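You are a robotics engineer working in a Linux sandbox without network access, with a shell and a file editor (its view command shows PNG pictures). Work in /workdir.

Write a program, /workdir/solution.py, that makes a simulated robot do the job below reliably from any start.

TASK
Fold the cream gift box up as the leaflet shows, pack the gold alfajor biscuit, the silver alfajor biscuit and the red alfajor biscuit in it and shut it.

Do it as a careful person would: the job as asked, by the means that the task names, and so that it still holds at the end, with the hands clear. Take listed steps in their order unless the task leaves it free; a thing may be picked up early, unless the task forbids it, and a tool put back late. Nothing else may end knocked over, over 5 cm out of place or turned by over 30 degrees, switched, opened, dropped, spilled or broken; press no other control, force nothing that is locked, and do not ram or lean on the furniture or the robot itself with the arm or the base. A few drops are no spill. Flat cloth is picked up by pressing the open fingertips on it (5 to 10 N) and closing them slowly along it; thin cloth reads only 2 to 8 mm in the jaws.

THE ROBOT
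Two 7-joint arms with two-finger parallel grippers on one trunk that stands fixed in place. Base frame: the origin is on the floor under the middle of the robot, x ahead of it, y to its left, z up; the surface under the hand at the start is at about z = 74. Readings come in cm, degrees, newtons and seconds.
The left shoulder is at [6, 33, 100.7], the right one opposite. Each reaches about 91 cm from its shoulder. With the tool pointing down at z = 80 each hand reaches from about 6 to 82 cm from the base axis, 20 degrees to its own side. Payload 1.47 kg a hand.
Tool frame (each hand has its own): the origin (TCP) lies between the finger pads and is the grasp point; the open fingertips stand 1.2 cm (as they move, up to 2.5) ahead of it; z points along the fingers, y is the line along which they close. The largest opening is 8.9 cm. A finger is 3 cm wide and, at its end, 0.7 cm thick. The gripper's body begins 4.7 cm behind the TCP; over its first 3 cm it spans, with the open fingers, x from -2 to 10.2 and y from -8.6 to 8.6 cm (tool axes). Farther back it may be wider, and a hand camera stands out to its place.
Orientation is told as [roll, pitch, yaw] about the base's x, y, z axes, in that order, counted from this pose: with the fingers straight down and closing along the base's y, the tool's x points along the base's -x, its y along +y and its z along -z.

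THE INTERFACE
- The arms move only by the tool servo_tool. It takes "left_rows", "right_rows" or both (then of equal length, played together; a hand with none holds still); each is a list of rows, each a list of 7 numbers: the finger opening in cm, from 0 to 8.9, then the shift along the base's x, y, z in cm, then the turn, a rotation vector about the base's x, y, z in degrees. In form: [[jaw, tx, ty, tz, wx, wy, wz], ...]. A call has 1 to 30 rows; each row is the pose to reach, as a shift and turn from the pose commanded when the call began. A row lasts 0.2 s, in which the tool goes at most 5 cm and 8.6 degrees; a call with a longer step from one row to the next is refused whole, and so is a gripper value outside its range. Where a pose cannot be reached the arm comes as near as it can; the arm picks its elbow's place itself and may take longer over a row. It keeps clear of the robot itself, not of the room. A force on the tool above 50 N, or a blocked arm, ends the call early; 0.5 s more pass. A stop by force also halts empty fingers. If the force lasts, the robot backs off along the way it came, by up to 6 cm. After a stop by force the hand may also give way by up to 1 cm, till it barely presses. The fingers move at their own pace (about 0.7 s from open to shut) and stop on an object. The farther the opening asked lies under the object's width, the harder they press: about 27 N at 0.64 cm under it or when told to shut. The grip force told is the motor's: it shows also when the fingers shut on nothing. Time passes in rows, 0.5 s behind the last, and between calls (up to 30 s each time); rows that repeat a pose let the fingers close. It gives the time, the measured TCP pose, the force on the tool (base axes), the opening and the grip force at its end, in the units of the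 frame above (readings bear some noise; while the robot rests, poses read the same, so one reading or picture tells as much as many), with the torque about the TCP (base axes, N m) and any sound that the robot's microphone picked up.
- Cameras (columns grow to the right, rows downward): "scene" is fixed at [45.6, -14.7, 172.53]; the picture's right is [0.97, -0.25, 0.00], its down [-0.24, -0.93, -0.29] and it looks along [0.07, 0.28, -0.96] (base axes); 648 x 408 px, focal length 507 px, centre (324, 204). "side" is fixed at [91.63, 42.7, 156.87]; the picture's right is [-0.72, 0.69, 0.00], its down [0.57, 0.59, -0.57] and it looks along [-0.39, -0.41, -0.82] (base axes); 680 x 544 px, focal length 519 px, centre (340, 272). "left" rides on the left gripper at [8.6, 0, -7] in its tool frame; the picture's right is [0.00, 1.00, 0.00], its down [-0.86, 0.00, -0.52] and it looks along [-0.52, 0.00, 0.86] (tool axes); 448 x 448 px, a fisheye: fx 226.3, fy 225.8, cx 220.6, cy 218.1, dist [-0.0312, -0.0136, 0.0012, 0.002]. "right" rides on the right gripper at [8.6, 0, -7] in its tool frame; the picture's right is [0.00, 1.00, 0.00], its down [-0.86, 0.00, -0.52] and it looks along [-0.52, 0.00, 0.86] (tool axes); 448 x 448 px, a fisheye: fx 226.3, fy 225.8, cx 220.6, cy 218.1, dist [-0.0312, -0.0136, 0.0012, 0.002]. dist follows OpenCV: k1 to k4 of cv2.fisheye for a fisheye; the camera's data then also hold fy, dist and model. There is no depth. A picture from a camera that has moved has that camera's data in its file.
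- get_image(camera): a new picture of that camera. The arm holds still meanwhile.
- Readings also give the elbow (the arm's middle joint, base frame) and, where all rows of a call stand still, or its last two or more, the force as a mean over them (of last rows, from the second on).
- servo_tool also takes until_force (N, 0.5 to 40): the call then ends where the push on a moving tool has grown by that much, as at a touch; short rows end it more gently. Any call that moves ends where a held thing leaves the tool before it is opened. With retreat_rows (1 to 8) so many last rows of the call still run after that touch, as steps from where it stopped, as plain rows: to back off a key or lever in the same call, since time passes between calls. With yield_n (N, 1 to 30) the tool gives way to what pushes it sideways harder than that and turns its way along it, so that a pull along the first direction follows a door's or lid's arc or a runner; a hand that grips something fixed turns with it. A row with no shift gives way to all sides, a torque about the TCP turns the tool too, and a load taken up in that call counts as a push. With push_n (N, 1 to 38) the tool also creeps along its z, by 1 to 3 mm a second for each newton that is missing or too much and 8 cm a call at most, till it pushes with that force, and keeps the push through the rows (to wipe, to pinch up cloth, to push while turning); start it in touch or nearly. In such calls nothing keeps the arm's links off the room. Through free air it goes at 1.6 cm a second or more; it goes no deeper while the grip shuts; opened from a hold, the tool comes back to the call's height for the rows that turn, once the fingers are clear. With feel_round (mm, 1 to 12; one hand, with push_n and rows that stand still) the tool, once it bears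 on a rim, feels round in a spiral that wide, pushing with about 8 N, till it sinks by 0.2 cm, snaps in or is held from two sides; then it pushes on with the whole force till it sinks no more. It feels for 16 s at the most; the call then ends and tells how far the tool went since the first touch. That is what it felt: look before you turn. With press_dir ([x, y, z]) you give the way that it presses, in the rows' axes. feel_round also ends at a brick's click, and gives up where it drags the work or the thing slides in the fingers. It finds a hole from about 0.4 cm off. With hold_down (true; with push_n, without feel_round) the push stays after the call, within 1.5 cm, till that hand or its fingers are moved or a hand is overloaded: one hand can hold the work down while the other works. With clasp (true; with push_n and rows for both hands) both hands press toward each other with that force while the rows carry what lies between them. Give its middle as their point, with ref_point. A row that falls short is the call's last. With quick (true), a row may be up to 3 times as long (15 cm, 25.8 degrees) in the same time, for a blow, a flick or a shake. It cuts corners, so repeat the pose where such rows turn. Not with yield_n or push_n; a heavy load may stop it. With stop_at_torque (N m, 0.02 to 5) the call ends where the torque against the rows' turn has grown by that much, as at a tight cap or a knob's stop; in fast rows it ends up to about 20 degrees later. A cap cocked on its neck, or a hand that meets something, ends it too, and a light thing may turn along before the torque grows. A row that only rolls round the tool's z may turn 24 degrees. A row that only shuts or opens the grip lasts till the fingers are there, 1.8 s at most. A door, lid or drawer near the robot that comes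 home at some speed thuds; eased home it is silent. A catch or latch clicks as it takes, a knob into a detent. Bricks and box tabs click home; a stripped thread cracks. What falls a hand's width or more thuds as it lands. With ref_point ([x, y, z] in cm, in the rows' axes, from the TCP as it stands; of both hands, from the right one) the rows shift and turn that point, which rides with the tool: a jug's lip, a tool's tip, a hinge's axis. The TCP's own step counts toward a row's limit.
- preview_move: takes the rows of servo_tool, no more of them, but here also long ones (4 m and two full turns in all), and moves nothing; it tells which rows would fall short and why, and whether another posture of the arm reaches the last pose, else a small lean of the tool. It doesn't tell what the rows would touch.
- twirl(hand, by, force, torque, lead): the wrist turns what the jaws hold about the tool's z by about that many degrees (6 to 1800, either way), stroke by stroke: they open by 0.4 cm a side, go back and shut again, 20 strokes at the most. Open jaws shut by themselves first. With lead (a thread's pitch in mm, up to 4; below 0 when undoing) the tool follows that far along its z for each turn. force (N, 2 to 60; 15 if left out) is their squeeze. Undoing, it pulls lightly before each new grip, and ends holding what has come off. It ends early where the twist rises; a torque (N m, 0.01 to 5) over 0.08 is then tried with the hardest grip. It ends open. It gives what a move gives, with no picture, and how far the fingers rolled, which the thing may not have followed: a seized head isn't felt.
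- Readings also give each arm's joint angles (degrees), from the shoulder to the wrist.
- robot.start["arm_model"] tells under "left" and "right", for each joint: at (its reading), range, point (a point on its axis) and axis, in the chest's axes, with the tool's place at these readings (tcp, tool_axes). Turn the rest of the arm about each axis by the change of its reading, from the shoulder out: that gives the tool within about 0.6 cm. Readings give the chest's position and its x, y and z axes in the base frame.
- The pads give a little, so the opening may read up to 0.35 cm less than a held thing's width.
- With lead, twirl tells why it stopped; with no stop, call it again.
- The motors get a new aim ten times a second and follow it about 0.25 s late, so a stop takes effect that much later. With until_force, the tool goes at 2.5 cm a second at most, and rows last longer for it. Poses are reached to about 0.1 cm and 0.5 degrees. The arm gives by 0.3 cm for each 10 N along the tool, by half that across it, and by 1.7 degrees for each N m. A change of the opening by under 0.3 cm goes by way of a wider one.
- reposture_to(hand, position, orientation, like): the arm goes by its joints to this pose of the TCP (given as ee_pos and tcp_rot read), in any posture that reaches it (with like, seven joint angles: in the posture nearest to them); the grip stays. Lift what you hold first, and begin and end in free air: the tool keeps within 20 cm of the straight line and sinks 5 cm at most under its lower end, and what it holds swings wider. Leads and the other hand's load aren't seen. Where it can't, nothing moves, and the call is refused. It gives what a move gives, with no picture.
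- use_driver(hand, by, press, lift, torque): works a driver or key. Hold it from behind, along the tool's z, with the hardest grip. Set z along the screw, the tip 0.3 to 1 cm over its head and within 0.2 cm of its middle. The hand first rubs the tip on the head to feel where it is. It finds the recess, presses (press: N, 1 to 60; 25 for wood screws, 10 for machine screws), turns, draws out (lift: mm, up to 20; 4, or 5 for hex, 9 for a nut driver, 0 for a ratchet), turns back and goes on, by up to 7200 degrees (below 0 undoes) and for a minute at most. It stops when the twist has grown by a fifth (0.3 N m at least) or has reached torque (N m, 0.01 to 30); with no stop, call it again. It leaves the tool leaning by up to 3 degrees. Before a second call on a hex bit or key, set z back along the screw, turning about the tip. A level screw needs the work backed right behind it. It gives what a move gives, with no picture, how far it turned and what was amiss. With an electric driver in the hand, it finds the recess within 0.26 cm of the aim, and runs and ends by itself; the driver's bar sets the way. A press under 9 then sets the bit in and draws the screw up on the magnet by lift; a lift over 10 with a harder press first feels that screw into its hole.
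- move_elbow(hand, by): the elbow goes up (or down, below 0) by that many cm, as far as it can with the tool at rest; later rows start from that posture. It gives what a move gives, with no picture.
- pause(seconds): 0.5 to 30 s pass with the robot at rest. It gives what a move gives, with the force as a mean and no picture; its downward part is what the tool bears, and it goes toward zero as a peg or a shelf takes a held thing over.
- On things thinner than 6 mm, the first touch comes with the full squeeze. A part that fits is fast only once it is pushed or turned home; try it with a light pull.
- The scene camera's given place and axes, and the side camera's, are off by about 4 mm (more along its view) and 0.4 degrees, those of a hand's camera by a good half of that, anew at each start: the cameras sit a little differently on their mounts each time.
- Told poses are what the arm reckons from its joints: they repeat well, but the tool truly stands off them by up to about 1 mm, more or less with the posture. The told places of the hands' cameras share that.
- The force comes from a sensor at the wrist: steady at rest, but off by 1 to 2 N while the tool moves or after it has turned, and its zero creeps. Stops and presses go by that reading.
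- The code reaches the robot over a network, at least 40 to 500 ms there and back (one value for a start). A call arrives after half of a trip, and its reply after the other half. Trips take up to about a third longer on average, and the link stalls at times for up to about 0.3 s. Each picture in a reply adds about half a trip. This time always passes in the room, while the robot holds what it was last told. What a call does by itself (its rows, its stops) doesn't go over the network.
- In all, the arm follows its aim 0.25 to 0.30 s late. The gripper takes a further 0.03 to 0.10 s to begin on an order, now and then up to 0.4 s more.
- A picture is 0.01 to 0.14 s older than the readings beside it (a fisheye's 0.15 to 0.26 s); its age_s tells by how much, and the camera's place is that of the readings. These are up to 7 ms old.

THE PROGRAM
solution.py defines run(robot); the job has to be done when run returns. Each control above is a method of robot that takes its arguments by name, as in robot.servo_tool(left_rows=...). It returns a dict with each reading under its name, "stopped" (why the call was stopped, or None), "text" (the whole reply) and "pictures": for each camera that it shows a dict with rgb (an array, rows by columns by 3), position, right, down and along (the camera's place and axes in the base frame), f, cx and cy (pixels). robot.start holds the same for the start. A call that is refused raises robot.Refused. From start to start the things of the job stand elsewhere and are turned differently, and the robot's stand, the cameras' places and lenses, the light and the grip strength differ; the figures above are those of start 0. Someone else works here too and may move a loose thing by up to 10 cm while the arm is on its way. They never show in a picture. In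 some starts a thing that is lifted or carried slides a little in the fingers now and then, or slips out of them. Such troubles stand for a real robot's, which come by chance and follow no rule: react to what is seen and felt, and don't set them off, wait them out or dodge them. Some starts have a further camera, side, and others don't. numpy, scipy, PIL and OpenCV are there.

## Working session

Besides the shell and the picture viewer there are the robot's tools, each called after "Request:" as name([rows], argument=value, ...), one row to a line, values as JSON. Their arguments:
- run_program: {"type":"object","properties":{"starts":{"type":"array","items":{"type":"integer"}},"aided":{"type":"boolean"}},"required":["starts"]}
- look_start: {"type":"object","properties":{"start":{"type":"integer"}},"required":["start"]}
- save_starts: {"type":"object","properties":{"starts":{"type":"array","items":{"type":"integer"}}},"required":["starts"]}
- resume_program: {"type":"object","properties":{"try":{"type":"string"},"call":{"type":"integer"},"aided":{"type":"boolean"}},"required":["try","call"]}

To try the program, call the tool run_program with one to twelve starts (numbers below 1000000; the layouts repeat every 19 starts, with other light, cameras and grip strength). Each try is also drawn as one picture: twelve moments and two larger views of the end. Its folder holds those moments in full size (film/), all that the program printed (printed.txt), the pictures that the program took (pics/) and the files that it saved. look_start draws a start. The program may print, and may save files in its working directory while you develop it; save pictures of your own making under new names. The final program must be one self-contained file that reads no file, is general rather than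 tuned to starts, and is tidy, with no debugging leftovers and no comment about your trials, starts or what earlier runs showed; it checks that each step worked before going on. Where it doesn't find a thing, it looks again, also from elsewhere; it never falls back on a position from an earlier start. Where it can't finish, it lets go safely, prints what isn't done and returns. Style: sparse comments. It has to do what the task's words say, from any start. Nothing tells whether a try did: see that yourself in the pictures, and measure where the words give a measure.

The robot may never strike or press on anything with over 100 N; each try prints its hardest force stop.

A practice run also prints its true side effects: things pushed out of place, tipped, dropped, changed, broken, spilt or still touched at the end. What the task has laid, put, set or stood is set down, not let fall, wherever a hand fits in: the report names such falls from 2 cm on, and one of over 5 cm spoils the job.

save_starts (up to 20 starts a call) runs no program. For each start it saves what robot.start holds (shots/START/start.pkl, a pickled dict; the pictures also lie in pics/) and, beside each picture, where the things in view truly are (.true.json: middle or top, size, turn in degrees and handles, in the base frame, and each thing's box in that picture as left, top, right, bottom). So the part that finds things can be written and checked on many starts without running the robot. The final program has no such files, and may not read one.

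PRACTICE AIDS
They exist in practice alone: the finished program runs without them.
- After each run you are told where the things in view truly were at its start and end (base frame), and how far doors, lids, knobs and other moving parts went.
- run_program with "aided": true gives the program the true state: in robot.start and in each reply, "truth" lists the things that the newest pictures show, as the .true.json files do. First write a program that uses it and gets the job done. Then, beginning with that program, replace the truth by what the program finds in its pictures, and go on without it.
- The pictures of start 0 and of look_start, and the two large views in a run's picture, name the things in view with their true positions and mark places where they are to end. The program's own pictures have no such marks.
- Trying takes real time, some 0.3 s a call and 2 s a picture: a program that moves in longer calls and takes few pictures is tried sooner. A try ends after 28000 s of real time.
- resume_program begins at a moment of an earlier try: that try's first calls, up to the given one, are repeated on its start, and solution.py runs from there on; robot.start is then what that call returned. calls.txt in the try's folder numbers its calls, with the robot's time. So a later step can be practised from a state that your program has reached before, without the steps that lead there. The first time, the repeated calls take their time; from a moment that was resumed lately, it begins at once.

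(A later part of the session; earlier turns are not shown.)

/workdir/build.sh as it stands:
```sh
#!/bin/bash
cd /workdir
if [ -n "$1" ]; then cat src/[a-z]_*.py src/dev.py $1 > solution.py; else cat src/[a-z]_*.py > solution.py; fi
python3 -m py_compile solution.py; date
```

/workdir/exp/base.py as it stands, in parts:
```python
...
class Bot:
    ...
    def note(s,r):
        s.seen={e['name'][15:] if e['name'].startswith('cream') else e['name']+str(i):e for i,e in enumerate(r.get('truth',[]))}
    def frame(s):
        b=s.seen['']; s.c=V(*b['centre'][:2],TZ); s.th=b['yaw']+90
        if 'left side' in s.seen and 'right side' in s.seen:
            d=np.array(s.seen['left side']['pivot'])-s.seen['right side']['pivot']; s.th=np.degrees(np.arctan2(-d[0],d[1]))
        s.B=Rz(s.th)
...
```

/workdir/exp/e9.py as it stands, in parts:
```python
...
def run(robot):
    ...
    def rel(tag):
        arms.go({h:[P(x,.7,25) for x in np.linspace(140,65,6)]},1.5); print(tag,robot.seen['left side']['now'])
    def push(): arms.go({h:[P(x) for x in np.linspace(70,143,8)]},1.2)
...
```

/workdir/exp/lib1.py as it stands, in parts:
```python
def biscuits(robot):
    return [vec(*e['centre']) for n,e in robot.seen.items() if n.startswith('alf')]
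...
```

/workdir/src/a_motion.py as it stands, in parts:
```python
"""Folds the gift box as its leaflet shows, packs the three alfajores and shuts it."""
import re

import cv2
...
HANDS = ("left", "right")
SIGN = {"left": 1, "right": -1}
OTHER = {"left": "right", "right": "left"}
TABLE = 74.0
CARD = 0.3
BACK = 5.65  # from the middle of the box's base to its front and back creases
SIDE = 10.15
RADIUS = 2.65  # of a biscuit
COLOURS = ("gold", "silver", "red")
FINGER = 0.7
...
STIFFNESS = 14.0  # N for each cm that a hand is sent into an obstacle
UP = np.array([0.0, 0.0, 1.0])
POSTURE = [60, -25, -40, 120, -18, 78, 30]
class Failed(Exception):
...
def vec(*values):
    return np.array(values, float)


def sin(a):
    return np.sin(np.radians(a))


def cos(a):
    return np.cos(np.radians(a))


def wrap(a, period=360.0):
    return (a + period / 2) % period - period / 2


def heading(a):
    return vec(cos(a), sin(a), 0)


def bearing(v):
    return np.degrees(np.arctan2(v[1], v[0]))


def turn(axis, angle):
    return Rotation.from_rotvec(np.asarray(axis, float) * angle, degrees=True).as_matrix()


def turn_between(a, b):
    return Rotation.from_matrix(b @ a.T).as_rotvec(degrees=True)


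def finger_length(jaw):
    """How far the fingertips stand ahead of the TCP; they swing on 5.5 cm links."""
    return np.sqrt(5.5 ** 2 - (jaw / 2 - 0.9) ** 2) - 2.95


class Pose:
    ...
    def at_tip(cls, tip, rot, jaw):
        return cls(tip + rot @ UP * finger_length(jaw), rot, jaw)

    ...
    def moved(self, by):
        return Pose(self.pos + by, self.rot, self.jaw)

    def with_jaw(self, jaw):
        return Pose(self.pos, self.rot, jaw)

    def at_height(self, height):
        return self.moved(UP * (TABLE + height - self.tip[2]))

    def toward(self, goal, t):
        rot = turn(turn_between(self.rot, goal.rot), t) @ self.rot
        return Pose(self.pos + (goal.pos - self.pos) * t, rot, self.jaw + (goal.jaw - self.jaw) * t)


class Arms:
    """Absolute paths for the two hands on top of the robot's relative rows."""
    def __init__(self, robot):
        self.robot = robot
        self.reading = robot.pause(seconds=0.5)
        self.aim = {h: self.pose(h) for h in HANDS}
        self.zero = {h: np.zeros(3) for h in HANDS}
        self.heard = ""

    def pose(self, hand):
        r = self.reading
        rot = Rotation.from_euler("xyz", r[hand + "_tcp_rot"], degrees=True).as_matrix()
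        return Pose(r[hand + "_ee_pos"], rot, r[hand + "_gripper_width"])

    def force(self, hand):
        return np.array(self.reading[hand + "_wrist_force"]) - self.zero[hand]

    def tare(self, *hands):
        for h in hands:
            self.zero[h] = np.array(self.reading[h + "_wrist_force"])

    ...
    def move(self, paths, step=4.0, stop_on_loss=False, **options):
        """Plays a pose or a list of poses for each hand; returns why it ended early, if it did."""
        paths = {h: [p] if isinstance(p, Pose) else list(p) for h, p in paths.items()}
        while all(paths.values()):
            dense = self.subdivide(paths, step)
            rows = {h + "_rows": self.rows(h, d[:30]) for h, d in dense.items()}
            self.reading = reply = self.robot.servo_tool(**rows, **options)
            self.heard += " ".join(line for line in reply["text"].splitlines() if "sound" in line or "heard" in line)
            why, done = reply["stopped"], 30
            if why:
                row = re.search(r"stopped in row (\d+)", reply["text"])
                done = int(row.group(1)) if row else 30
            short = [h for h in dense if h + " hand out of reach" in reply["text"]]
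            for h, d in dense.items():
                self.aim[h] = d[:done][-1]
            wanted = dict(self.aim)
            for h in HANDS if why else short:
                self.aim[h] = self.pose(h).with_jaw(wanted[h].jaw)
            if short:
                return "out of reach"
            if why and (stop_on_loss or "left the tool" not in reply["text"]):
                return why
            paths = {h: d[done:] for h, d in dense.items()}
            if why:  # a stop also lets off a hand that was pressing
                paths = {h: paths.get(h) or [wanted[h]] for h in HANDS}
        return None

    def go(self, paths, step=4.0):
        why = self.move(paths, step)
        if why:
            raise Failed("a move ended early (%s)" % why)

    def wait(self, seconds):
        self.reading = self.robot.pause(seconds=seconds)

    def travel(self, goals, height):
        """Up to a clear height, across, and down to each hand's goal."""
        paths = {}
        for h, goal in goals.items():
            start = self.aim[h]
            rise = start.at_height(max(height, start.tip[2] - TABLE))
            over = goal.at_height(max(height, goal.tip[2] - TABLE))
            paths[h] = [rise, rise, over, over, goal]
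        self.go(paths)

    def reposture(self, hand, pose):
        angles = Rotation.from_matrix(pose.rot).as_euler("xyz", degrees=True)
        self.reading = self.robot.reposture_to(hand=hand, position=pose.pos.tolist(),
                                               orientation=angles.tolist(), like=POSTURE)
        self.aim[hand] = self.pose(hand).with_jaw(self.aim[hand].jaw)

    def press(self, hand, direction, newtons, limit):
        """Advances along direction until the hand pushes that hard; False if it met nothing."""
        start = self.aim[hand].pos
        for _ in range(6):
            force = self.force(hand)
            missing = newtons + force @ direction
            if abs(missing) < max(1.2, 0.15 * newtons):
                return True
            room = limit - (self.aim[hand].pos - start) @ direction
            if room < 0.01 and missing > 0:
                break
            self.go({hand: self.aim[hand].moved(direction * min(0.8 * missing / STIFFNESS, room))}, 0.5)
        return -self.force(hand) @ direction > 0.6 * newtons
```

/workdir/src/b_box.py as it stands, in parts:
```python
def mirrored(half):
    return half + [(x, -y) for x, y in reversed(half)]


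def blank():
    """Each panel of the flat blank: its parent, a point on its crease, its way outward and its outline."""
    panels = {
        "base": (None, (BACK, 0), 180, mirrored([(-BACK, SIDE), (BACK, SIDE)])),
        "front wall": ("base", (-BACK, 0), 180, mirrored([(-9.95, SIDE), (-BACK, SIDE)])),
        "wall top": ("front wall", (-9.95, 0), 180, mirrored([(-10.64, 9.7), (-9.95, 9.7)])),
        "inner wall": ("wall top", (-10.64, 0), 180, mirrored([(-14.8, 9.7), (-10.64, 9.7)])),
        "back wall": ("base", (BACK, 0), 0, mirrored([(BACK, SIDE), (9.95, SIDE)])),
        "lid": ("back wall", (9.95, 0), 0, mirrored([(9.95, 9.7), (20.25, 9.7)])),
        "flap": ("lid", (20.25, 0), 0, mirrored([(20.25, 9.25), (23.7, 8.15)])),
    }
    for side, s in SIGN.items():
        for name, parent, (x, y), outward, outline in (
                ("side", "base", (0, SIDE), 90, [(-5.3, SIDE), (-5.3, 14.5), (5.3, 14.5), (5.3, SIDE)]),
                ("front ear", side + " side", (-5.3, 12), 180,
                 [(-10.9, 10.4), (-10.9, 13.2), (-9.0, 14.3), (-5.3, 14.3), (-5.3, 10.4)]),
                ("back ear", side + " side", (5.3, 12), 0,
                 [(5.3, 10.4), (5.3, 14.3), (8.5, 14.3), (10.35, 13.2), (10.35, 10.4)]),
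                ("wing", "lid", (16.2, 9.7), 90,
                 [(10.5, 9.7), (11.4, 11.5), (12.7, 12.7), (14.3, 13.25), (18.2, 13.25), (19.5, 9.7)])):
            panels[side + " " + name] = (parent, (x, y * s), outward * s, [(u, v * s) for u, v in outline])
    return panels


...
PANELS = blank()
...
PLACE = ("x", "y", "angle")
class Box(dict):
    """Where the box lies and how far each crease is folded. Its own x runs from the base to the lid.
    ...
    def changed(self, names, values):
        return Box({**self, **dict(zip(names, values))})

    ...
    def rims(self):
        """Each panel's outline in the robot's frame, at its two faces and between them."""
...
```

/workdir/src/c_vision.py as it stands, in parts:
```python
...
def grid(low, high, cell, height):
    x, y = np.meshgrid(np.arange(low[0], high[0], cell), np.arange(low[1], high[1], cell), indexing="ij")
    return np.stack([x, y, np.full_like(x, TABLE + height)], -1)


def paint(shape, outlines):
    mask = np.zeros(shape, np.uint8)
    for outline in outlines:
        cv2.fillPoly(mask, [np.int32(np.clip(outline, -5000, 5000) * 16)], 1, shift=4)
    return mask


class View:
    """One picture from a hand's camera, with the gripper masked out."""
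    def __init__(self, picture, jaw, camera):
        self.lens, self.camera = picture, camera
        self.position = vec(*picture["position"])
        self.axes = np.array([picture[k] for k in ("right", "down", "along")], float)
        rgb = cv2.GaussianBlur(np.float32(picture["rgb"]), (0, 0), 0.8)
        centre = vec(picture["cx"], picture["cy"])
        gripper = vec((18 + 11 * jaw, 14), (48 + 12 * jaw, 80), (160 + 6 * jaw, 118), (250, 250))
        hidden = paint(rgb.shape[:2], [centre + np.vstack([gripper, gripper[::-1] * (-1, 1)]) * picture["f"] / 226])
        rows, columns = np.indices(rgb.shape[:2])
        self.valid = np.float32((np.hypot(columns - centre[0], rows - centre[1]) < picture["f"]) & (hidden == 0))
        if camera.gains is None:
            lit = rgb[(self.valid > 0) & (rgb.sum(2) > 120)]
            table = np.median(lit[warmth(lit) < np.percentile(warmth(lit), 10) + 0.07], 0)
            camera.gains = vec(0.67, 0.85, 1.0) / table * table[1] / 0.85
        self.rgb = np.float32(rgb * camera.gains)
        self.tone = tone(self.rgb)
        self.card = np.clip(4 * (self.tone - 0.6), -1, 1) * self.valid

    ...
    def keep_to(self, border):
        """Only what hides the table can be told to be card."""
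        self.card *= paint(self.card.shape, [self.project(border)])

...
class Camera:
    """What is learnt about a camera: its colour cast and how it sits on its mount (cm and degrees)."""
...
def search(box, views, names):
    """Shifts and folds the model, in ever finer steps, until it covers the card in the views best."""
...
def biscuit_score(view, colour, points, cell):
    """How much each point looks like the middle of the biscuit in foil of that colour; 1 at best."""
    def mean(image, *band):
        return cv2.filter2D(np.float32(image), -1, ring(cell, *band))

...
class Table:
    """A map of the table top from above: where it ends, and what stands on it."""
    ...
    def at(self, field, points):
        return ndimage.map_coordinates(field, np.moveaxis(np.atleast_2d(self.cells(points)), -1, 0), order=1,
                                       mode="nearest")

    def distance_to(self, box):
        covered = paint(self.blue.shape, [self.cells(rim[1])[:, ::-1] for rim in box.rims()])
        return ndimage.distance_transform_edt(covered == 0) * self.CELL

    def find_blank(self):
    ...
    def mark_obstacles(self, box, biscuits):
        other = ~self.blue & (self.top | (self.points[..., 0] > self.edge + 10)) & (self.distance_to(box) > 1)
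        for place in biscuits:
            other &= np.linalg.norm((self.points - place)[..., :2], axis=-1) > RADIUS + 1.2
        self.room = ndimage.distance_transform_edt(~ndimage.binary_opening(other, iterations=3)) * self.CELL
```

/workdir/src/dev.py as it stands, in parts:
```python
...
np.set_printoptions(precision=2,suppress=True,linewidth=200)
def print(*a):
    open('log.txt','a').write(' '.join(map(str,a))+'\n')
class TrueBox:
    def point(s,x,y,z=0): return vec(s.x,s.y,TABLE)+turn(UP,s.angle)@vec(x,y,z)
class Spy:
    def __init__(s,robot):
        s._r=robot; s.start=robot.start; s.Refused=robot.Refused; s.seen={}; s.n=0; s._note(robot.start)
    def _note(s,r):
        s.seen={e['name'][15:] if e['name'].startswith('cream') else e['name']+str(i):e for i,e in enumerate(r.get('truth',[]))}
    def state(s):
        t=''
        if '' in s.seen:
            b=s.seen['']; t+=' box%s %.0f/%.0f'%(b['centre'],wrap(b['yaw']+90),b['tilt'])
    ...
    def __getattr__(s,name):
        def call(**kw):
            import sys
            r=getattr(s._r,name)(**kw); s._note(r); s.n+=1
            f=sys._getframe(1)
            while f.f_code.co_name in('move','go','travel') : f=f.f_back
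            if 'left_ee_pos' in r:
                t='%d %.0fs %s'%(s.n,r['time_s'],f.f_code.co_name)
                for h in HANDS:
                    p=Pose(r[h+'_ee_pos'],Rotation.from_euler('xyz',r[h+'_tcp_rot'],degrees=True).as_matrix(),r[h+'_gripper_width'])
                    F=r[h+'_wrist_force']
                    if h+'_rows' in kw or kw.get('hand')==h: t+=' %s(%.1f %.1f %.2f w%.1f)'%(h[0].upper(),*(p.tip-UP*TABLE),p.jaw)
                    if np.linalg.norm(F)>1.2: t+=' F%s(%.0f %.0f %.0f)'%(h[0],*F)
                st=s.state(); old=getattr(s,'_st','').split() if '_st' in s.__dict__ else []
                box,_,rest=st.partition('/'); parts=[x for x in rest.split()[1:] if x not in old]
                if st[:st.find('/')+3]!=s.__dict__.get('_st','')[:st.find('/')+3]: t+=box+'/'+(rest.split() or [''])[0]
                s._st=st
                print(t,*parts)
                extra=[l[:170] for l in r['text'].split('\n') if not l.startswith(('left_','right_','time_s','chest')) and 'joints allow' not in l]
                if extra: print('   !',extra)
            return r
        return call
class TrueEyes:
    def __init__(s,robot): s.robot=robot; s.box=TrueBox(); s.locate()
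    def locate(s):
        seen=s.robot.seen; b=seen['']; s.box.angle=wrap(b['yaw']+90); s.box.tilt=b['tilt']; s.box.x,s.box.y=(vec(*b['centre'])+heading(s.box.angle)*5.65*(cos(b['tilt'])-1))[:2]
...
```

View /workdir/v/m.png

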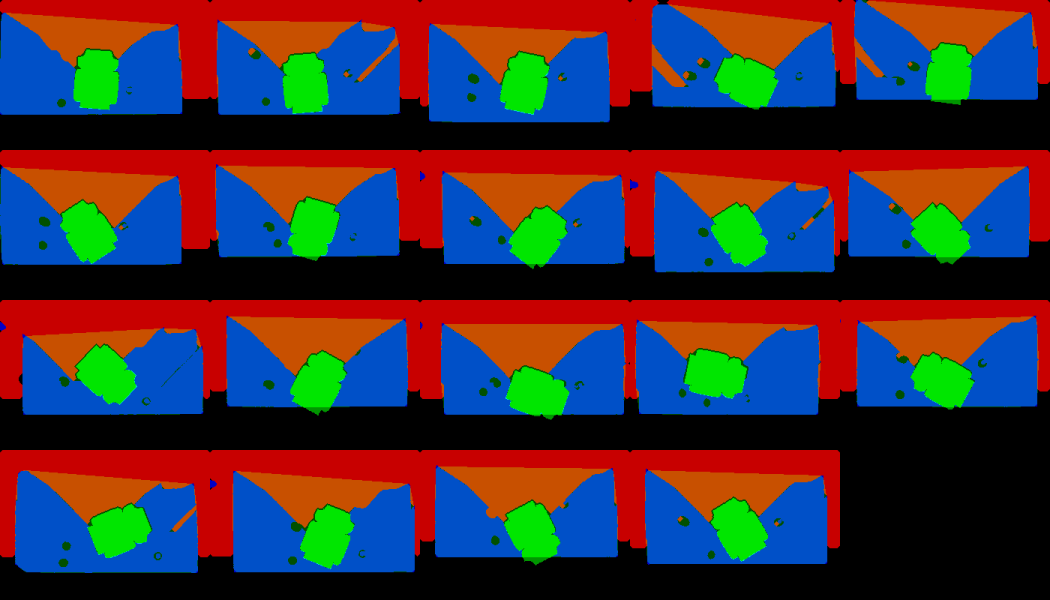

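```bash
cd /workdir && python3 - <<'E'
s=open('src/c_vision.py').read()
old=s[s.index("        gripper = vec((18"):s.index("        rows, columns")]
new='''        half = vec((7 * jaw, 14), (18 + 11 * jaw, 14), (48 + 12 * jaw, 80), (160 + 6 * jaw, 118), (250, 250),
                   (0, 250), (0, 118), (7 * jaw, 118)) * picture["f"] / 226
        hidden = paint(rgb.shape[:2], [centre + half, centre + half * (-1, 1)])
'''
s=s.replace(old,new)
s+='''

def viewpoint(target, offset, yaw=180):
    """The hand's pose that puts its camera at target + offset, with the target in view above the fingers."""
    rot = turn(UP, yaw)
    axis = np.cross(rot @ vec(sin(13), 0, -cos(13)), -offset / np.linalg.norm(offset))
    size = np.linalg.norm(axis) + 1e-9
    rot = turn(axis / size, np.degrees(np.arcsin(size))) @ rot
    return Pose(target + offset - rot @ vec(-8.6, 0, 7), rot, 0)


class Eyes:
    def __init__(self, arms):
        self.arms, self.cameras = arms, {h: Camera() for h in HANDS}
        self.table, self.box, self.biscuits, self.views = None, None, {}, []

    def view(self, hand):
        picture = self.arms.robot.get_image(camera=hand)["pictures"][hand]
        view = View(picture, self.arms.pose(hand).jaw, self.cameras[hand])
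        if self.table:
            view.keep_to(self.table.border)
        return view

    def pair(self, target, offset, apart=0, twist=0):
        """A view from each hand; the right one mirrors the left one about the target."""
        self.arms.travel({h: viewpoint(target + vec(0, apart * s, 0), vec(*offset) * (1, s, 1), 180 + twist * s)
                          for h, s in SIGN.items()}, 16)
        self.arms.rest()
        return [self.view(h) for h in HANDS]

    def survey(self):
        """Maps the table and finds the flat blank and the biscuits on it."""
        views = []
        for apart, twist in ((24, 0), (34, 45), (16, 80)):
            views += self.pair(vec(52, 0, TABLE), (0, 0, 36), apart, twist)
            views += self.pair(vec(80, 0, TABLE), (-22, 0, 40), apart)
            self.table = Table(views)
            for view in views:
                view.keep_to(self.table.border)
            self.box, agreement = refine(search(self.table.find_blank(), views[-4:], PLACE), views[-4:], PLACE)
            if self.find_biscuits(views) == set(COLOURS) and agreement > 0.5:
                self.table.mark_obstacles(self.box, self.biscuits.values())
                return
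        raise Failed("the blank and the three biscuits were not all found")

    def look(self, *creases, **expected):
        """Finds the box again and measures the given creases, starting from the angles expected of them."""
        guess = Box({**self.box, **expected})
        for offset in ((0, 16, 31), (-8, 22, 36), (2, 24, 26)):
            self.views = self.pair(self.box.point(4.3, 0), offset)
            names = PLACE + creases
            box, agreement = refine(search(guess, self.views, names), self.views, names)
            if agreement > 0.65:
                self.box = box
                return box
        raise Failed("the box is not in sight, or not in the shape it should have")

    def calibrate(self):
        """Learns how the cameras sit from views of the flat blank with the hands turned in several ways."""
        middle = self.box.point(4.3, 0)
        views = self.views + self.pair(middle, (-4, 21, 27), twist=100) + self.pair(middle, (4, 13, 25), twist=-35)
        self.box, _ = refine(self.box, views, PLACE, list(self.cameras.values()))

    def find_biscuit(self, colour, views):
        points = grid((25, -60), (105, 60), 1 / 3, 1.4)
        scores = [biscuit_score(v, colour, points, 1 / 3) * (self.table.at(self.table.inset, points) > 1) for v in views]
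        seen = [(v, points.reshape(-1, 3)[s.argmax()]) for v, s in zip(views, scores)
                if s.max() > max(0.4, 0.75 * np.max(scores))]
        if not seen:
            return None
        view, place = min(seen, key=lambda pair: np.linalg.norm(pair[0].position - pair[1]))
        points = grid(place - 6, place + 6, 0.1, 1.8 if colour == "silver" else 1.0)
        score = biscuit_score(view, colour, points, 0.1)[35:-35, 35:-35]
        place = points[35:-35, 35:-35][score > score.max() - 0.06].mean(0)
        self.biscuits[colour] = vec(*place[:2], TABLE)
        return self.biscuits[colour]

    def find_biscuits(self, views):
        return {c for c in COLOURS if self.find_biscuit(c, views) is not None}

    def hunt(self, colour):
        """Looks all over the table for a biscuit that is not where it was."""
        for x, offset, apart in ((56, (0, 0, 36), 22), (78, (-20, 0, 40), 26), (50, (0, 0, 32), 38),
                                 (self.box["x"], (0, 14, 30), 0)):
            if self.find_biscuit(colour, self.pair(vec(x, 0, TABLE), offset, apart)) is not None:
                return
        raise Failed("the %s biscuit was not found" % colour)
'''
open('src/c_vision.py','w').write(s)

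s=open('src/a_motion.py').read()
s=s.replace('''    def travel(self, goals, height):''','''    def rest(self):
        """Lets the free hands settle, and takes out any error that early stops have left in their aims."""
        self.wait(0.5)
        for h in HANDS:
            pose, aim = self.pose(h), self.aim[h]
            if np.linalg.norm(pose.pos - aim.pos) > 0.22 or np.linalg.norm(turn_between(pose.rot, aim.rot)) > 1:
                self.aim[h] = pose.with_jaw(aim.jaw)

    def grip(self, hand, jaw):
        self.go({hand: [self.aim[hand].with_jaw(jaw)] * 3})
        return self.pose(hand).jaw

    def settle(self, goals):
        """Makes up for what loaded arms give."""
        for _ in range(2):
            self.go({h: self.aim[h].moved(np.clip(g.pos - self.pose(h).pos, -0.5, 0.5)) for h, g in goals.items()}, 0.5)

    def travel(self, goals, height):''')
s=s.replace('''        self.heard = ""\n''','''        self.clicks = 0\n''')
s=s.replace('''            self.reading = reply = self.robot.servo_tool(**rows, **options)
            self.heard += " ".join(line for line in reply["text"].splitlines() if "sound" in line or "heard" in line)
''','''            reply = self.note(self.robot.servo_tool(**rows, **options))
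''')
s=s.replace('''    def pose(self, hand):''','''    def note(self, reply):
        self.reading = reply
        self.clicks += sum(line.count("click") for line in reply["text"].splitlines() if line.startswith("heard"))
        return reply

    def pose(self, hand):''')
s=s.replace("self.reading = self.robot.pause(seconds=seconds)","self.note(self.robot.pause(seconds=seconds))")
old=s[s.index("    def reposture"):s.index("    def press")]
s=s.replace(old,'''    def take_posture(self):
        """Brings each arm into the posture in which its wrist has room to turn either way."""
        for h in HANDS:
            for x, y, z in ((48, 26, 102), (45, 32, 106), (52, 22, 108)):
                try:
                    self.note(self.robot.reposture_to(hand=h, position=[x, y * SIGN[h], z], orientation=[0, 0, 180],
                                                      like=POSTURE))
                except self.robot.Refused:
                    continue
                self.aim[h] = Pose(vec(x, y * SIGN[h], z), turn(UP, 180), self.aim[h].jaw)
                break
            else:
                raise Failed("the %s arm found no working posture" % h)
        self.rest()

''')
s=s.replace('''    def toward(self, goal, t):''','''    def swung(self, pivot, rot):
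        return Pose(pivot + rot @ (self.pos - pivot), rot @ self.rot, self.jaw)

    def drawn_back(self, by):
        return self.moved(self.rot @ UP * by)

    def toward(self, goal, t):''')
s+='''
    def bear_down(self, hand, newtons, touch=0.5):
        self.tare(hand)
        # A loaded arm creeps away from its shoulder, so the push is aimed a little toward it.
        inward = (shoulder(hand) - self.aim[hand].pos) * (1, 1, 0)
        down = -UP + 0.2 * inward / np.linalg.norm(inward)
        start = self.aim[hand].at_height(touch)
        self.go({hand: [start, start.moved(down * 0.8 * newtons / STIFFNESS)]}, 0.5)
        if not self.press(hand, -UP, newtons, 1.8):
            raise Failed("found nothing to hold down")

    def let_go(self):
        """Opens the fingers a little and draws both hands up and apart."""
        self.move({h: [self.aim[h].with_jaw(self.pose(h).jaw + 1.5)] * 3 for h in HANDS})
        self.move({h: self.aim[h].drawn_back(6).moved(UP * 2) for h in HANDS}, 1.5)
        self.move({h: [self.aim[h].at_height(20), Pose(vec(48, 26 * s, 100), turn(UP, 180), 3)] for h, s in SIGN.items()})
'''
s=s.replace('''def finger_length''','''def shoulder(hand):
    return vec(6, 33 * SIGN[hand], TABLE)


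def finger_length''')
open('src/a_motion.py','w').write(s)
E
cp src/d_fold.py exp/d_fold_old.py; cat > src/d_fold.py <<'E'


class Crease:
    """A level fold line: u runs outward from it along the table and z up from the table."""

    def __init__(self, box, x, y, outward):
        outward += box["angle"]
        self.origin, self.out = box.point(x, y), heading(outward)
        self.along = np.cross(UP, self.out)
        self.yaw = 180 + wrap(outward - 90, 180)
        self.hand = "left" if self.out[1] > 0 else "right"

    def point(self, u, z):
        return self.origin + self.out * u + UP * z

    def pose(self, u, z, lean, jaw=0.0, edge=0.0):
        """The hand leans outward; the point of its tips that lies edge cm outward of their middle is at u, z."""
        tilt = turn(self.along, lean)
        return Pose.at_tip(self.point(u, z) - tilt @ self.out * edge, tilt @ turn(UP, self.yaw), jaw)

    def pad(self, u, z, lean, jaw=3.0):
        return self.pose(u, z, lean, jaw, jaw / 2)

    def span(self, inner, outer):
        """One fingertip at each of two points."""
        return self.pad(*outer, -bearing(outer - inner), np.linalg.norm(outer - inner))

    def pad_at(self, pose):
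        across = pose.rot[:, 1] * np.sign(pose.rot[:, 1] @ self.out)
        d = pose.tip + across * pose.jaw / 2 - self.origin
        return vec(d @ self.out, d[2])


def chain(*links, off=CARD / 2):
    """u, z at the end of panels given as (length, fold), and off cm to the outside of the last one."""
    point, angle = vec(0, CARD / 2), 0
    for length, fold in links:
        angle += fold
        point = point + length * vec(cos(angle), sin(angle))
    return point + off * vec(sin(angle), -cos(angle))


class Folder:
    """The single folds. The crease that is worked on runs away from the robot, with a hand on either side."""

    def __init__(self, arms, eyes):
        self.arms, self.eyes = arms, eyes

    def crease(self, panel):
        _, pivot, outward, _ = PANELS[panel]
        return Crease(self.eyes.box, *pivot, outward)

    def hold(self, crease, u, newtons, ready, lean=24):
        holder = OTHER[crease.hand]
        self.arms.travel({holder: crease.pose(u, 1.5, -lean), crease.hand: ready}, 14)
        self.arms.bear_down(holder, newtons, CARD + FINGER * sin(lean))

    def pry(self, crease, length, squeeze, angle):
        """Lifts a flat panel by friction on its edge, so that it keeps a set and a finger fits under it."""
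        arms, hand = self.arms, crease.hand
        for newtons in (squeeze, squeeze + 2, squeeze + 4):
            arms.go({hand: crease.pad(length + 1.0, 1.0, 7)})
            arms.tare(hand)
            arms.go({hand: crease.pad(length + 1.0, -0.15, 7)}, 0.4)
            if not arms.press(hand, -UP, 3.5, 0.8):
                raise Failed("found no table beside the card")
            arms.go({hand: arms.aim[hand].moved(-crease.out * (0.9 + newtons / 11))}, 0.4)
            if not arms.press(hand, -crease.out, newtons, 1.2):
                raise Failed("found no edge to lift")
            u, z = crease.pad_at(arms.pose(hand))
            crease.origin = crease.point(u - length, 0)
            radius = crease.pad_at(arms.aim[hand])[0]
            arms.go({hand: [crease.pad(radius * cos(a), z + radius * sin(a), 7) for a in np.linspace(0, angle, 8)]}, 0.6)
            arms.wait(2)
            held = arms.force(hand) @ crease.out > 0.3 * newtons
            u, z = crease.pad_at(arms.pose(hand))
            arms.go({hand: [crease.pad(u, z, 7), crease.pad(length + 1.0, z + 0.3, 7)]}, 0.6)
            if held or length > 5:  # several panels in a row give way instead of pushing back
                return
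        raise Failed("the edge kept slipping off the finger")

    def slip_under(self, crease, length):
        self.arms.go({crease.hand: [crease.pad(length + 1.0, 0.9, 20), crease.pad(length + 0.8, 0.15, 20)]}, 0.8)
        return crease.pad(length - 0.3, 0.15, 20)

    def fold_up(self, panel, length, peak, hold_at, hold_n=20, squeeze=10):
        """Folds a panel up from the table, and past its place, since the card springs back by two fifths."""
        arms, crease = self.arms, self.crease(panel)
        self.hold(crease, hold_at, hold_n, crease.pad(length + 1, 1, 7), 26)
        if self.eyes.box[panel] < 20:
            self.pry(crease, length, squeeze, 39)
        path = [self.slip_under(crease, length)]
        for a in np.arange(10, peak + 1, 10):
            lean, bite = np.interp(a, [70, 140], [20, 28]), np.interp(a, [40, 90], [0.5, 0.9])
            on_edge = chain((length, a)) - bite * vec(sin(lean), cos(lean)) - vec(0.25, 0)
            path.append(crease.pad(*(on_edge if a < 70 else chain((length - bite, a + 3))), lean))
        arms.go({crease.hand: path}, 0.7)
        arms.wait(8)
        back = [crease.pad(*chain((length - 0.6, a)), 25) for a in np.linspace(peak, peak / 2, 5)]
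        arms.go({crease.hand: back + [back[-1].at_height(6.5)]}, 1.5)
        return crease

    def wing(self, side, peak):
        crease = self.crease(side + " wing")
        if self.eyes.box[side + " wing"] < 65:
            crease = self.fold_up(side + " wing", 3.55, 150, -9)
        else:
            self.hold(crease, -9, 20, crease.pose(3, 6, 25))

        def finger(a, gap=0.0):
            return crease.pose(*chain((2.65, a), off=0.15 + gap), 25, 0, FINGER * np.clip((a - 155) / 15, -1, 1))

        self.arms.travel({side: finger(70, 1.2)}, 6)
        self.arms.go({side: [finger(a) for a in np.linspace(75, peak, 10)] + [finger(peak, -0.4)]}, 0.7)
        self.arms.wait(4)
        self.arms.go({side: [finger(a, 0.2) for a in np.linspace(peak, 90, 6)] + [finger(90, 1).at_height(7)]}, 1.2)

    def ears(self, side, ends):
        """Swings the ears at the ends of a raised side into the box."""
        arms, crease = self.arms, self.crease(side + " side")
        self.hold(crease, -11, 18, crease.pose(3, 7, 0), 26)
        for end in ends:
            away = heading(self.eyes.box["angle"]) * (1 if end == "back" else -1)

            def finger(a, gap=0.0, z=1.6):
                ear, normal = away * cos(a) - crease.out * sin(a), away * sin(a) + crease.out * cos(a)
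                corner = away * 1.5 * np.clip(a / 30, 0, 1) + crease.out * FINGER * np.clip((90 - a) / 15, -1, 1)
                tip = crease.point(0.2, z) + away * 5.3 + ear * 3.4 + normal * (0.15 + gap) + corner
                return Pose.at_tip(tip, turn(UP, crease.yaw), 0)

            arms.travel({side: finger(0, 2.5)}, 6)
            arms.go({side: [finger(a) for a in range(0, 151, 15)]}, 1.2)
            arms.wait(3)
            arms.go({side: [finger(a) for a in (125, 100, 80)] + [finger(80, z=6)]}, 2)

    def raise_front(self):
        """Raises the front wall and breaks the crease at its top; the other hand goes on holding the base."""
        arms, crease, length = self.arms, self.crease("front wall"), 9.15
        hand = crease.hand
        self.hold(crease, -8, 20, crease.pad(length + 1, 1, 7), 38)
        if self.eyes.box["front wall"] < 12:
            self.pry(crease, length, 8, 42)
        path = [self.slip_under(crease, length)]
        for a in range(10, 91, 10):
            lean, bite = np.interp(a, [60, 90], [20, 0]), np.interp(a, [40, 80], [0.5, 2.86])
            path.append(crease.pad(*chain((length, a)) - bite * vec(sin(lean), cos(lean)) - vec(0.25 * (a < 70), 0), lean))
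        arms.go({hand: path}, 1)
        arms.go({hand: crease.pad(0.15, 4.7, 0)}, 0.5)
        arms.wait(3)

        def pinch(wall, top):
            return crease.pose(*chain((4.3, wall), (0.24, top), off=0), 90 - wall - top)

        arms.go({hand: [pinch(90, 0)] * 4}, 0.4)
        if not 0.1 < arms.pose(hand).jaw < 0.7:
            raise Failed("the front wall is not between the fingers")
        arms.go({hand: [pinch(*folds) for folds in ((65, 30), (45, 55), (25, 78), (15, 90))]}, 0.4)
        arms.wait(7)
        arms.go({hand: [pinch(30, 75), pinch(50, 50)]}, 0.5)
        arms.grip(hand, 4.8)
        return crease

    def roll_in(self, crease):
        """One fingertip rolls the inner wall over the ears while the other finger backs the front wall."""
        arms, hand = self.arms, crease.hand

        def fingers(wall, top, inner, gap=0.0):
            slope = wall + top + inner
            tip = chain((4.3, wall), (0.69, top), (3.0, inner), off=0.15 + gap + max(0, FINGER * sin(145 - slope)))
            if slope <= 190:
                return crease.pose(*tip, 35, 4.8, -2.4)
            pose = crease.span(tip, vec(0.15, 1.45))
            return pose.moved(-UP * 0.6).with_jaw(pose.jaw - 0.3) if inner > 20 else pose

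        arms.travel({hand: fingers(35, 45, 0, 1)}, 10)
        for folds in ((52, 52, 0), (68, 60, 3), (80, 72, 5), (87, 86, 8), (90, 95, 15), (90, 95, 40), (90, 93, 65)):
            arms.go({hand: fingers(*folds)}, 0.3)
        arms.go({hand: crease.pose(-0.9, 1.1, -6, 2.1)}, 0.3)
        arms.aim[hand] = arms.aim[hand].with_jaw(0)
        for leans in ((-6, -6, -3, 0, 3, 6), (6, 6, 6), (6, 6, 6), (6, 0, -6, 0, 6), (6, 6, 6), (6, 6, 6)):
            arms.go({hand: [crease.pose(0.75 - arms.pose(hand).jaw / 2, 1.2, lean) for lean in leans]}, 0.3)
            if arms.pose(hand).jaw < 1.3:
                break
        arms.go({hand: [crease.pose(-0.35, 1.0, -3)] * 3}, 0.3)
        arms.wait(4)
        arms.go({hand: [crease.pose(-0.35, 1.0, 0, 0.9), crease.pose(-0.35, 0.6, 0, 0.9)]}, 0.2)
        arms.grip(hand, 4)

    def seat_tabs(self, crease):
        arms, hand = self.arms, crease.hand
        for along in (0, -5.5, 5.5):
            arms.travel({hand: crease.pose(-0.55, 5.6, 0).moved(crease.along * along)}, 7)
            arms.bear_down(hand, 25, 4.6)
            arms.wait(3)
            if arms.clicks >= 2:
                return

    def raise_back(self):
        """Folds the back wall by tipping the stiff tray up; the lid stays on the table for its own folds."""
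        arms, crease = self.arms, self.crease("base")
        hand = crease.hand

        def pinch(a, jaw, z=2.3):
            return crease.pose(*chain((10.95, a), off=-z), -a, jaw)

        def finger(a, gap=0.0):
            return crease.pose(*chain((11.45, a)) - 1.5 * heading(max(a, 60))[:2] + vec(gap, 0), 30, 0, -FINGER)

        self.hold(crease, -2.3, 20, pinch(0, 4, 7), 48)
        arms.go({hand: pinch(0, 4)}, 2)
        if not 0.75 < arms.grip(hand, 0.5) < 1.5:
            raise Failed("the front wall is not between the fingers")
        arms.go({hand: [pinch(a, 0.5) for a in np.linspace(0, 42, 10)]}, 1.2)
        arms.wait(3)
        arms.go({hand: [pinch(a, 0.5) for a in np.linspace(42, 18, 5)] + [pinch(18, 4)] * 2 + [pinch(18, 4, 6)]}, 1.5)
        arms.travel({hand: finger(10, 3)}, 9)
        arms.go({hand: [finger(a) for a in np.linspace(10, 90, 12)]}, 1.2)
        arms.wait(5)
        arms.go({hand: [finger(a) for a in np.linspace(90, 45, 6)] + [finger(45, 3)]}, 1.5)

    def carry(self, middle, angle, tipped):
        """Slides the box by its left side to a new place and turn, and rocks it until the tray is tipped so far."""
        arms, box, hand = self.arms, self.eyes.box, "left"
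        hinge, across = box.point(BACK, 0, CARD / 2), heading(box["angle"] + 90)
        tip = hinge + turn(across, box["tipped"]) @ (box.point(box["tipped"] / 40, SIDE, 2.45) - hinge)
        pinch = Pose.at_tip(tip, turn(across, 0.4 * box["tipped"]) @ turn(UP, 180 + box["angle"]), 0)
        arms.travel({hand: pinch.with_jaw(4).drawn_back(5), "right": Pose(vec(48, -28, 98), turn(UP, 180), 0)}, 15)
        arms.go({hand: pinch.with_jaw(4)}, 2)
        if not 0.1 < arms.grip(hand, 0) < 0.7:
            raise Failed("the box's side is not between the fingers")
        shift = (middle + heading(angle) * (BACK - 4.3) - hinge) * (1, 1, 0)
        by, rock = wrap(angle - box["angle"]), tipped - box["tipped"]
        arms.go({hand: [pinch.swung(hinge, turn(UP, by * t) @ turn(across, rock * t)).moved(shift * t)
                        for t in np.linspace(0, 1, 20)]}, 1.5)
        arms.grip(hand, 2.5)
        arms.go({hand: arms.aim[hand].drawn_back(5)}, 2)
        x, y, _ = middle - heading(angle) * 4.3
        self.eyes.box = box.changed(PLACE + ("tipped", "back wall"), (x, y, angle, tipped, box["back wall"] - rock))

    def shut(self):
        """Tucks the flap in. It is creased no further than needed, for its spring against the wall holds the lid."""
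        arms, crease = self.arms, self.crease("back wall")
        rear, front = crease.hand, OTHER[crease.hand]

        def behind(wall, lid, gap=0.0):
            touch = chain((4.3, wall), (np.interp(lid, [10, 50], [8.7, 6]), lid), off=0.15 + gap)
            return crease.pose(*touch, np.interp(wall, [40, 60], [50, 30]), 0, -FINGER)

        def on_wall(u, z):
            return crease.pose(u, z, -55, 0, -FINGER)

        def on_lid(lid, gap=0.0):
            return chain((4.3, 90), (8, lid), off=0.15 + gap)

        def on_flap(lid, flap):
            return chain((4.3, 90), (10.3, lid), (2.3, flap))

        def tuck(point):
            return crease.pose(*point, -35, 3, -1.5)

        arms.travel({front: on_wall(-10.7, 5.4), rear: behind(35, 0).moved(crease.out * 3)}, 17)
        arms.bear_down(front, 14, 5.1)
        arms.go({rear: [behind(wall, 0) for wall in range(35, 91, 5)]}, 1.2)
        arms.go({rear: [behind(90, lid) for lid in range(0, 51, 5)]}, 0.8)
        arms.wait(4)
        arms.go({front: [on_wall(-10.7, 5.4), on_wall(-16, 6), tuck((-17, 12)), tuck(on_flap(50, 25))]}, 1.5)
        arms.tare(front)
        arms.go({front: [tuck(on_flap(*folds)) for folds in ((50, 40), (50, 55), (52, 70))]}, 0.4)
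        stop = crease.pose(0.15, 3.8, 25, 0, -FINGER)
        arms.go({rear: [behind(90, 50, 1), stop.moved(crease.out * 2 + UP * 3), stop.moved(crease.out * 1.5), stop]}, 1)
        arms.go({front: tuck(on_flap(57, 85))}, 0.4)
        for flap in (110, 116, 122):
            path = [crease.span(on_flap(lid, flap), on_lid(lid, 0.15)) for lid in (60, 65, 70, 75)]
            arms.go({front: path[0]}, 0.4)
            arms.settle({front: path[0], rear: stop})
            arms.go({front: [p.moved(arms.aim[front].pos - path[0].pos) for p in path]}, 0.4)
            if arms.force(front)[2] < 7:
                break
        else:
            raise Failed("the flap does not go in")
        arms.go({front: [crease.span(vec(u, 5.4), on_lid(77)) for u in (-11, -12.8)], rear: stop}, 0.2)
        arms.go({front: [crease.span(on_lid(lid) - (5, 1.5), on_lid(lid)) for lid in (84, 91)]}, 0.2)
        arms.wait(7)
        arms.go({front: arms.aim[front].at_height(9), rear: stop.moved(crease.out * 3)}, 0.5)

    def slide_blank(self, middle):
        """Slides the flat blank under a fingertip of each hand, and turns it as far toward square as they can."""
        arms, box, table = self.arms, self.eyes.box, self.eyes.table
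        start, needed = box.point(4.3, 0), wrap(-box["angle"])
        spots = [box.point(*p) for p in mirrored([(-12.7, 7), (-8, 12.2), (0, 12.5), (7.6, 12.3), (16.2, 11.4), (21.8, 6)])]
        options = []
        for by in np.clip(needed, -75, 75) * vec(1, 0.7, 0.4, 0):
            for pair in itertools.permutations(spots, 2):
                way = np.array([pair] + [(pair - start) @ turn(UP, by * t).T + middle for t in (0, 0.5, 1)])
                skew = max(abs(wrap(bearing(left - right) - 90)) for left, right in way)
                stretch = np.linalg.norm(way - [shoulder(h) for h in HANDS], axis=-1).max()
                apart = np.linalg.norm(pair[0] - pair[1])
                if (skew < 56 and stretch < 69 and apart > 22 and table.at(table.inset, way).min() > 2.5
                        and table.at(table.room, way + vec(9, 0, 0)).min() > 3):
                    options.append((abs(by) + apart - 0.3 * skew, by, pair))
        if not options:
            raise Failed("the blank is out of reach")
        _, by, pair = max(options, key=lambda option: option[0])
        arms.travel({h: Pose.at_tip(p + UP * 1.5, turn(UP, 180 - by / 2), 0) for h, p in zip(HANDS, pair)}, 8)
        for h in HANDS:
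            arms.bear_down(h, 10, CARD)
        arms.go({h: arms.aim[h].moved(middle - start) for h in HANDS}, 1)
        for _ in range(3):
            for h in HANDS:
                arms.press(h, -UP, 10, 1)
            arms.go({h: [arms.aim[h].swung(middle, turn(UP, a)) for a in np.linspace(0, by / 3, 6)] for h in HANDS}, 1)
        arms.go({h: arms.aim[h].at_height(2) for h in HANDS}, 1)
E
cat > src/e_pack.py <<'E'


class Packer:
    """Moves the biscuits, always low over the table."""

    def __init__(self, arms, eyes):
        self.arms, self.eyes = arms, eyes

    def others(self, colour):
        return np.array([p for c, p in self.eyes.biscuits.items() if c != colour])

    def clearance(self, pose, colour, walls):
        """The least gap round a hand that comes straight down to the pose."""
        half = pose.jaw / 2
        balls = vec(*[(x, s * (half + r), z, r) for x in (-1.2, 0, 1.2) for s in (1, -1) for z, r in ((0.3, 0.35), (3.5, 0.5))],
                    (0, half + 2.5, 7, 2), (0, -half - 2.5, 7, 2), (0, 0, 13, 5), (-9.5, 0, 9.5, 3))
        centres, radii, table = pose.tip + balls[:, :3] @ pose.rot.T, balls[:, 3], self.eyes.table
        gaps = [table.at(table.room, centres) - radii,
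                np.linalg.norm((centres[:12, None] - self.others(colour))[..., :2], axis=-1).min(1) - RADIUS - radii[:12]]
        if len(walls):
            apart = centres[:, None] - walls
            apart[..., 2] = np.maximum(apart[..., 2], 0)
            gaps.append(np.linalg.norm(apart, axis=-1).min(1) - radii)
        return min(gap.min() for gap in gaps)

    def plan(self, colour, goal):
        """The hand, and its poses at the biscuit and at the goal, with the most room round them."""
        place = self.eyes.biscuits[colour]
        hand = "left" if place[1] + goal[1] > 0 else "right"
        outward = max((p - shoulder(hand) for p in (place, goal)), key=np.linalg.norm)
        tilt = np.degrees(np.arcsin(np.clip((np.linalg.norm(outward) - 68) / 24, 0, 0.8)))
        lean = turn(heading(bearing(outward) - 90), tilt)
        offset = heading(bearing(outward)) * min(0.7, tilt / 30) + UP * (0.35 + 1.35 * sin(tilt))
        walls = np.vstack([rim[1] for rim in self.eyes.box.rims()])
        walls = walls[walls[:, 2] > TABLE + 1]
        options = []
        for twist, jaw in itertools.product(range(-105, 106, 15), (8.0, 7.0, 6.3)):
            rot = lean @ turn(UP, 180 + wrap(self.eyes.box["angle"], 15) + twist * SIGN[hand])
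            take, put = (Pose.at_tip(p + offset, rot, 5.2) for p in (place, goal))
            gap = min(self.clearance(take.with_jaw(jaw), colour, walls), jaw / 2 - RADIUS)
            gap += min(self.clearance(put.with_jaw(6.2), colour, walls), 1)
            options.append((gap - (0.001 + tilt / 4000) * abs(twist) - 0.1 * (twist < 0), take.with_jaw(jaw), put))
        return (hand,) + max(options, key=lambda option: option[0])[1:]

    def fetch(self, colour, goal, route):
        """One attempt to take the biscuit and set it down at the goal; route gives the way from where it lies."""
        arms, eyes = self.arms, self.eyes
        for _ in range(5):
            hand, take, _ = self.plan(colour, goal)
            aside = Pose(vec(46, 30 * SIGN[OTHER[hand]], 98), turn(UP, 180), 0)
            arms.travel({hand: take.moved(UP * 7), OTHER[hand]: aside}, 16)
            arms.rest()
            before = eyes.biscuits[colour]
            place = eyes.find_biscuit(colour, [eyes.view(hand)])
            if place is None:
                eyes.hunt(colour)
            elif np.linalg.norm(place - before) < 1.5:
                break
        else:
            return False
        take = take.moved(place - before)
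        arms.go({hand: take.moved(UP * 5)})
        if arms.move({hand: take}, 0.5, until_force=8) or not 4.6 < arms.grip(hand, 4.4) < 5.6:
            arms.grip(hand, take.jaw)
            arms.go({hand: arms.aim[hand].moved(UP * 7)})
            return False
        held = take.with_jaw(4.4)
        lost = arms.move({hand: [held.moved(p - place) for p in route(place)]}, 2, stop_on_loss=True)
        lost = lost or arms.pose(hand).jaw < 4.55
        if arms.pose(hand).jaw >= 4.55:
            down = arms.aim[hand].at_height(held.tip[2] - TABLE - 0.1) if lost else held.moved(goal - place - UP * 0.1)
            arms.move({hand: down}, 0.3, until_force=4)
        arms.grip(hand, 6.2)
        arms.go({hand: arms.aim[hand].moved(UP * 7)}, 2)
        return not lost

    def put_aside(self, colour, cost):
        """Moves a biscuit to the free spot of the table for which the map cost is lowest."""
        table = self.eyes.table
        for _ in range(4):
            place = self.eyes.biscuits[colour]
            stretch = np.linalg.norm(table.points - shoulder("left" if place[1] > 0 else "right"), axis=-1)
            apart = np.linalg.norm(table.points[:, :, None] - self.others(colour), axis=-1).min(-1)
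            lack = sum(np.maximum(0, short) for short in (8 - table.inset, 14 - table.room, 11 - apart, stretch - 62,
                                                          38 - stretch, 10 - table.points[..., 1] * np.sign(place[1])))
            total = cost + 5 * lack + 0.2 * np.linalg.norm(table.points - place, axis=-1)
            goal = vec(*table.points.reshape(-1, 3)[total.argmin(), :2], TABLE)

            def route(start):
                line = np.linspace(start, goal, 30)[:, None]
                lift = 2.5 if np.linalg.norm(line - self.others(colour), axis=-1).min() < 8 else 1.2
                return [start + UP * lift] * 2 + [goal + UP * lift]

            if self.fetch(colour, goal, route):
                return
        raise Failed("the %s biscuit could not be moved" % colour)

    def put_in(self, colour, y):
        """Lifts a biscuit just over the box's nearer side and sets it down at y."""
        box = self.eyes.box

        def route(start):
            if box.holds(start):
                return [start + UP * 2.8] * 2 + [box.point(0.3, y, 2.8)]
            s = np.sign(box.local(start)[1])
            return [start + UP * 2.5, start + UP * 2.5, box.point(0.3, 16 * s, 2.5), box.point(0.3, 14.5 * s, 4.95),
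                    box.point(0.3, 13.5 * s, 4.95), box.point(0.3, 6.3 * s, 4.95), box.point(0.3, 6 * s, 4.95),
                    box.point(0.3, y, 2.8)]

        return self.fetch(colour, box.point(0.3, y, CARD), route)
E
cat > src/f_job.py <<'E'


class Job:
    def __init__(self, robot):
        self.arms = Arms(robot)
        self.eyes = Eyes(self.arms)
        self.folder, self.packer = Folder(self.arms, self.eyes), Packer(self.arms, self.eyes)
        self.middle = None

    def steps(self):
        return [("finding the things", self.find_things), ("laying the blank square", self.lay_square),
                ("folding the sides up", self.sides), ("turning the ears in", self.ears),
                ("folding and locking the front wall", self.front_wall), ("folding the back wall", self.back_wall),
                ("folding the lid's flap and wings", self.flap_and_wings), ("packing the biscuits", self.pack),
                ("shutting the lid", self.shut)]

    def until(self, done, action, expected=(), tries=3):
        """Acts, then looks at the box, until done(box); expected holds the angles that the action should leave."""
        expected, trouble = dict(expected), "it does not stay as it should"
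        for _ in range(tries):
            try:
                action()
            except Failed as why:
                trouble = why
                self.arms.let_go()
            if done(self.eyes.look(*expected, **expected)):
                return
        raise Failed(trouble)

    def find_things(self):
        self.arms.take_posture()
        self.eyes.survey()
        table = self.eyes.table
        spots = grid((table.edge + 9, -6), (table.edge + 25, 7), 0.5, 0).reshape(-1, 3)
        cost = (abs(spots[:, 0] - max(54, table.edge + 12)) + 0.7 * abs(spots[:, 1] - 1)
                + 10 * np.maximum(0, 24 - table.at(table.room, spots)))
        self.middle = spots[cost.argmin()]

    def make_room(self):
        """Takes biscuits out of the way of the blank as it slides and turns."""
        eyes = self.eyes
        track = np.linspace(eyes.box.point(4.3, 0), self.middle, 8)
        slid = [eyes.box.changed("xy", eyes.box.point(0, 0) + p - track[0]) for p in track]
        gap = np.min([eyes.table.distance_to(b) for b in slid]
                     + [np.linalg.norm(eyes.table.points - self.middle, axis=-1) - 21.5], 0) - RADIUS
        eyes.find_biscuits(eyes.views)
        near = [c for c in COLOURS if eyes.table.at(gap, eyes.biscuits[c])[0] < 3]
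        for colour in near:
            self.packer.put_aside(colour, 5 * np.maximum(0, 7 - gap))
        if near:
            eyes.look()

    def lay_square(self):
        def square(box):
            return abs(wrap(box["angle"])) < 8 and np.linalg.norm(box.point(4.3, 0) - self.middle) < 3

        def slide():
            self.make_room()
            self.folder.slide_blank(self.middle)

        if not square(self.eyes.look()):
            self.until(square, slide, tries=9)
        self.make_room()
        self.eyes.calibrate()

    def sides(self):
        for panel in ("left side", "right side"):
            self.until(lambda box: box[panel] > 68, lambda: self.folder.fold_up(panel, 4.35, 140, -10), {panel: 82})

    def ears(self):
        for side in ("right", "left"):
            panels = {end: "%s %s ear" % (side, end) for end in ("front", "back")}
            self.until(lambda box: min(box[p] for p in panels.values()) > 55,
                       lambda: self.folder.ears(side, [e for e, p in panels.items() if self.eyes.box[p] <= 55]),
                       {side + " side": 80, **dict.fromkeys(panels.values(), 86)})

    def turn_box(self, angle, shift=(0, 0), upright=False):
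        middle = self.middle + vec(*shift, 0)
        crease = "back wall" if upright or not self.eyes.box["tipped"] else "tipped"

        def there(box):
            return (abs(wrap(box["angle"] - angle)) < 7 and np.linalg.norm(box.point(4.3, 0) - middle) < 2.5
                    and not (upright and box["tipped"]))

        self.until(there, lambda: self.folder.carry(middle, angle, 0 if upright else self.eyes.box["tipped"]),
                   {crease: self.eyes.box["back wall"] + self.eyes.box["tipped"]})

    def front_wall(self):
        def fold():
            crease = self.folder.crease("front wall")
            if self.eyes.box["wall top"] + self.eyes.box["inner wall"] < 40:
                crease = self.folder.raise_front()
            else:
                self.folder.hold(crease, -8, 20, crease.pose(4, 12, 20), 38)
            if self.eyes.box["front wall"] < 82:
                self.arms.clicks = 0
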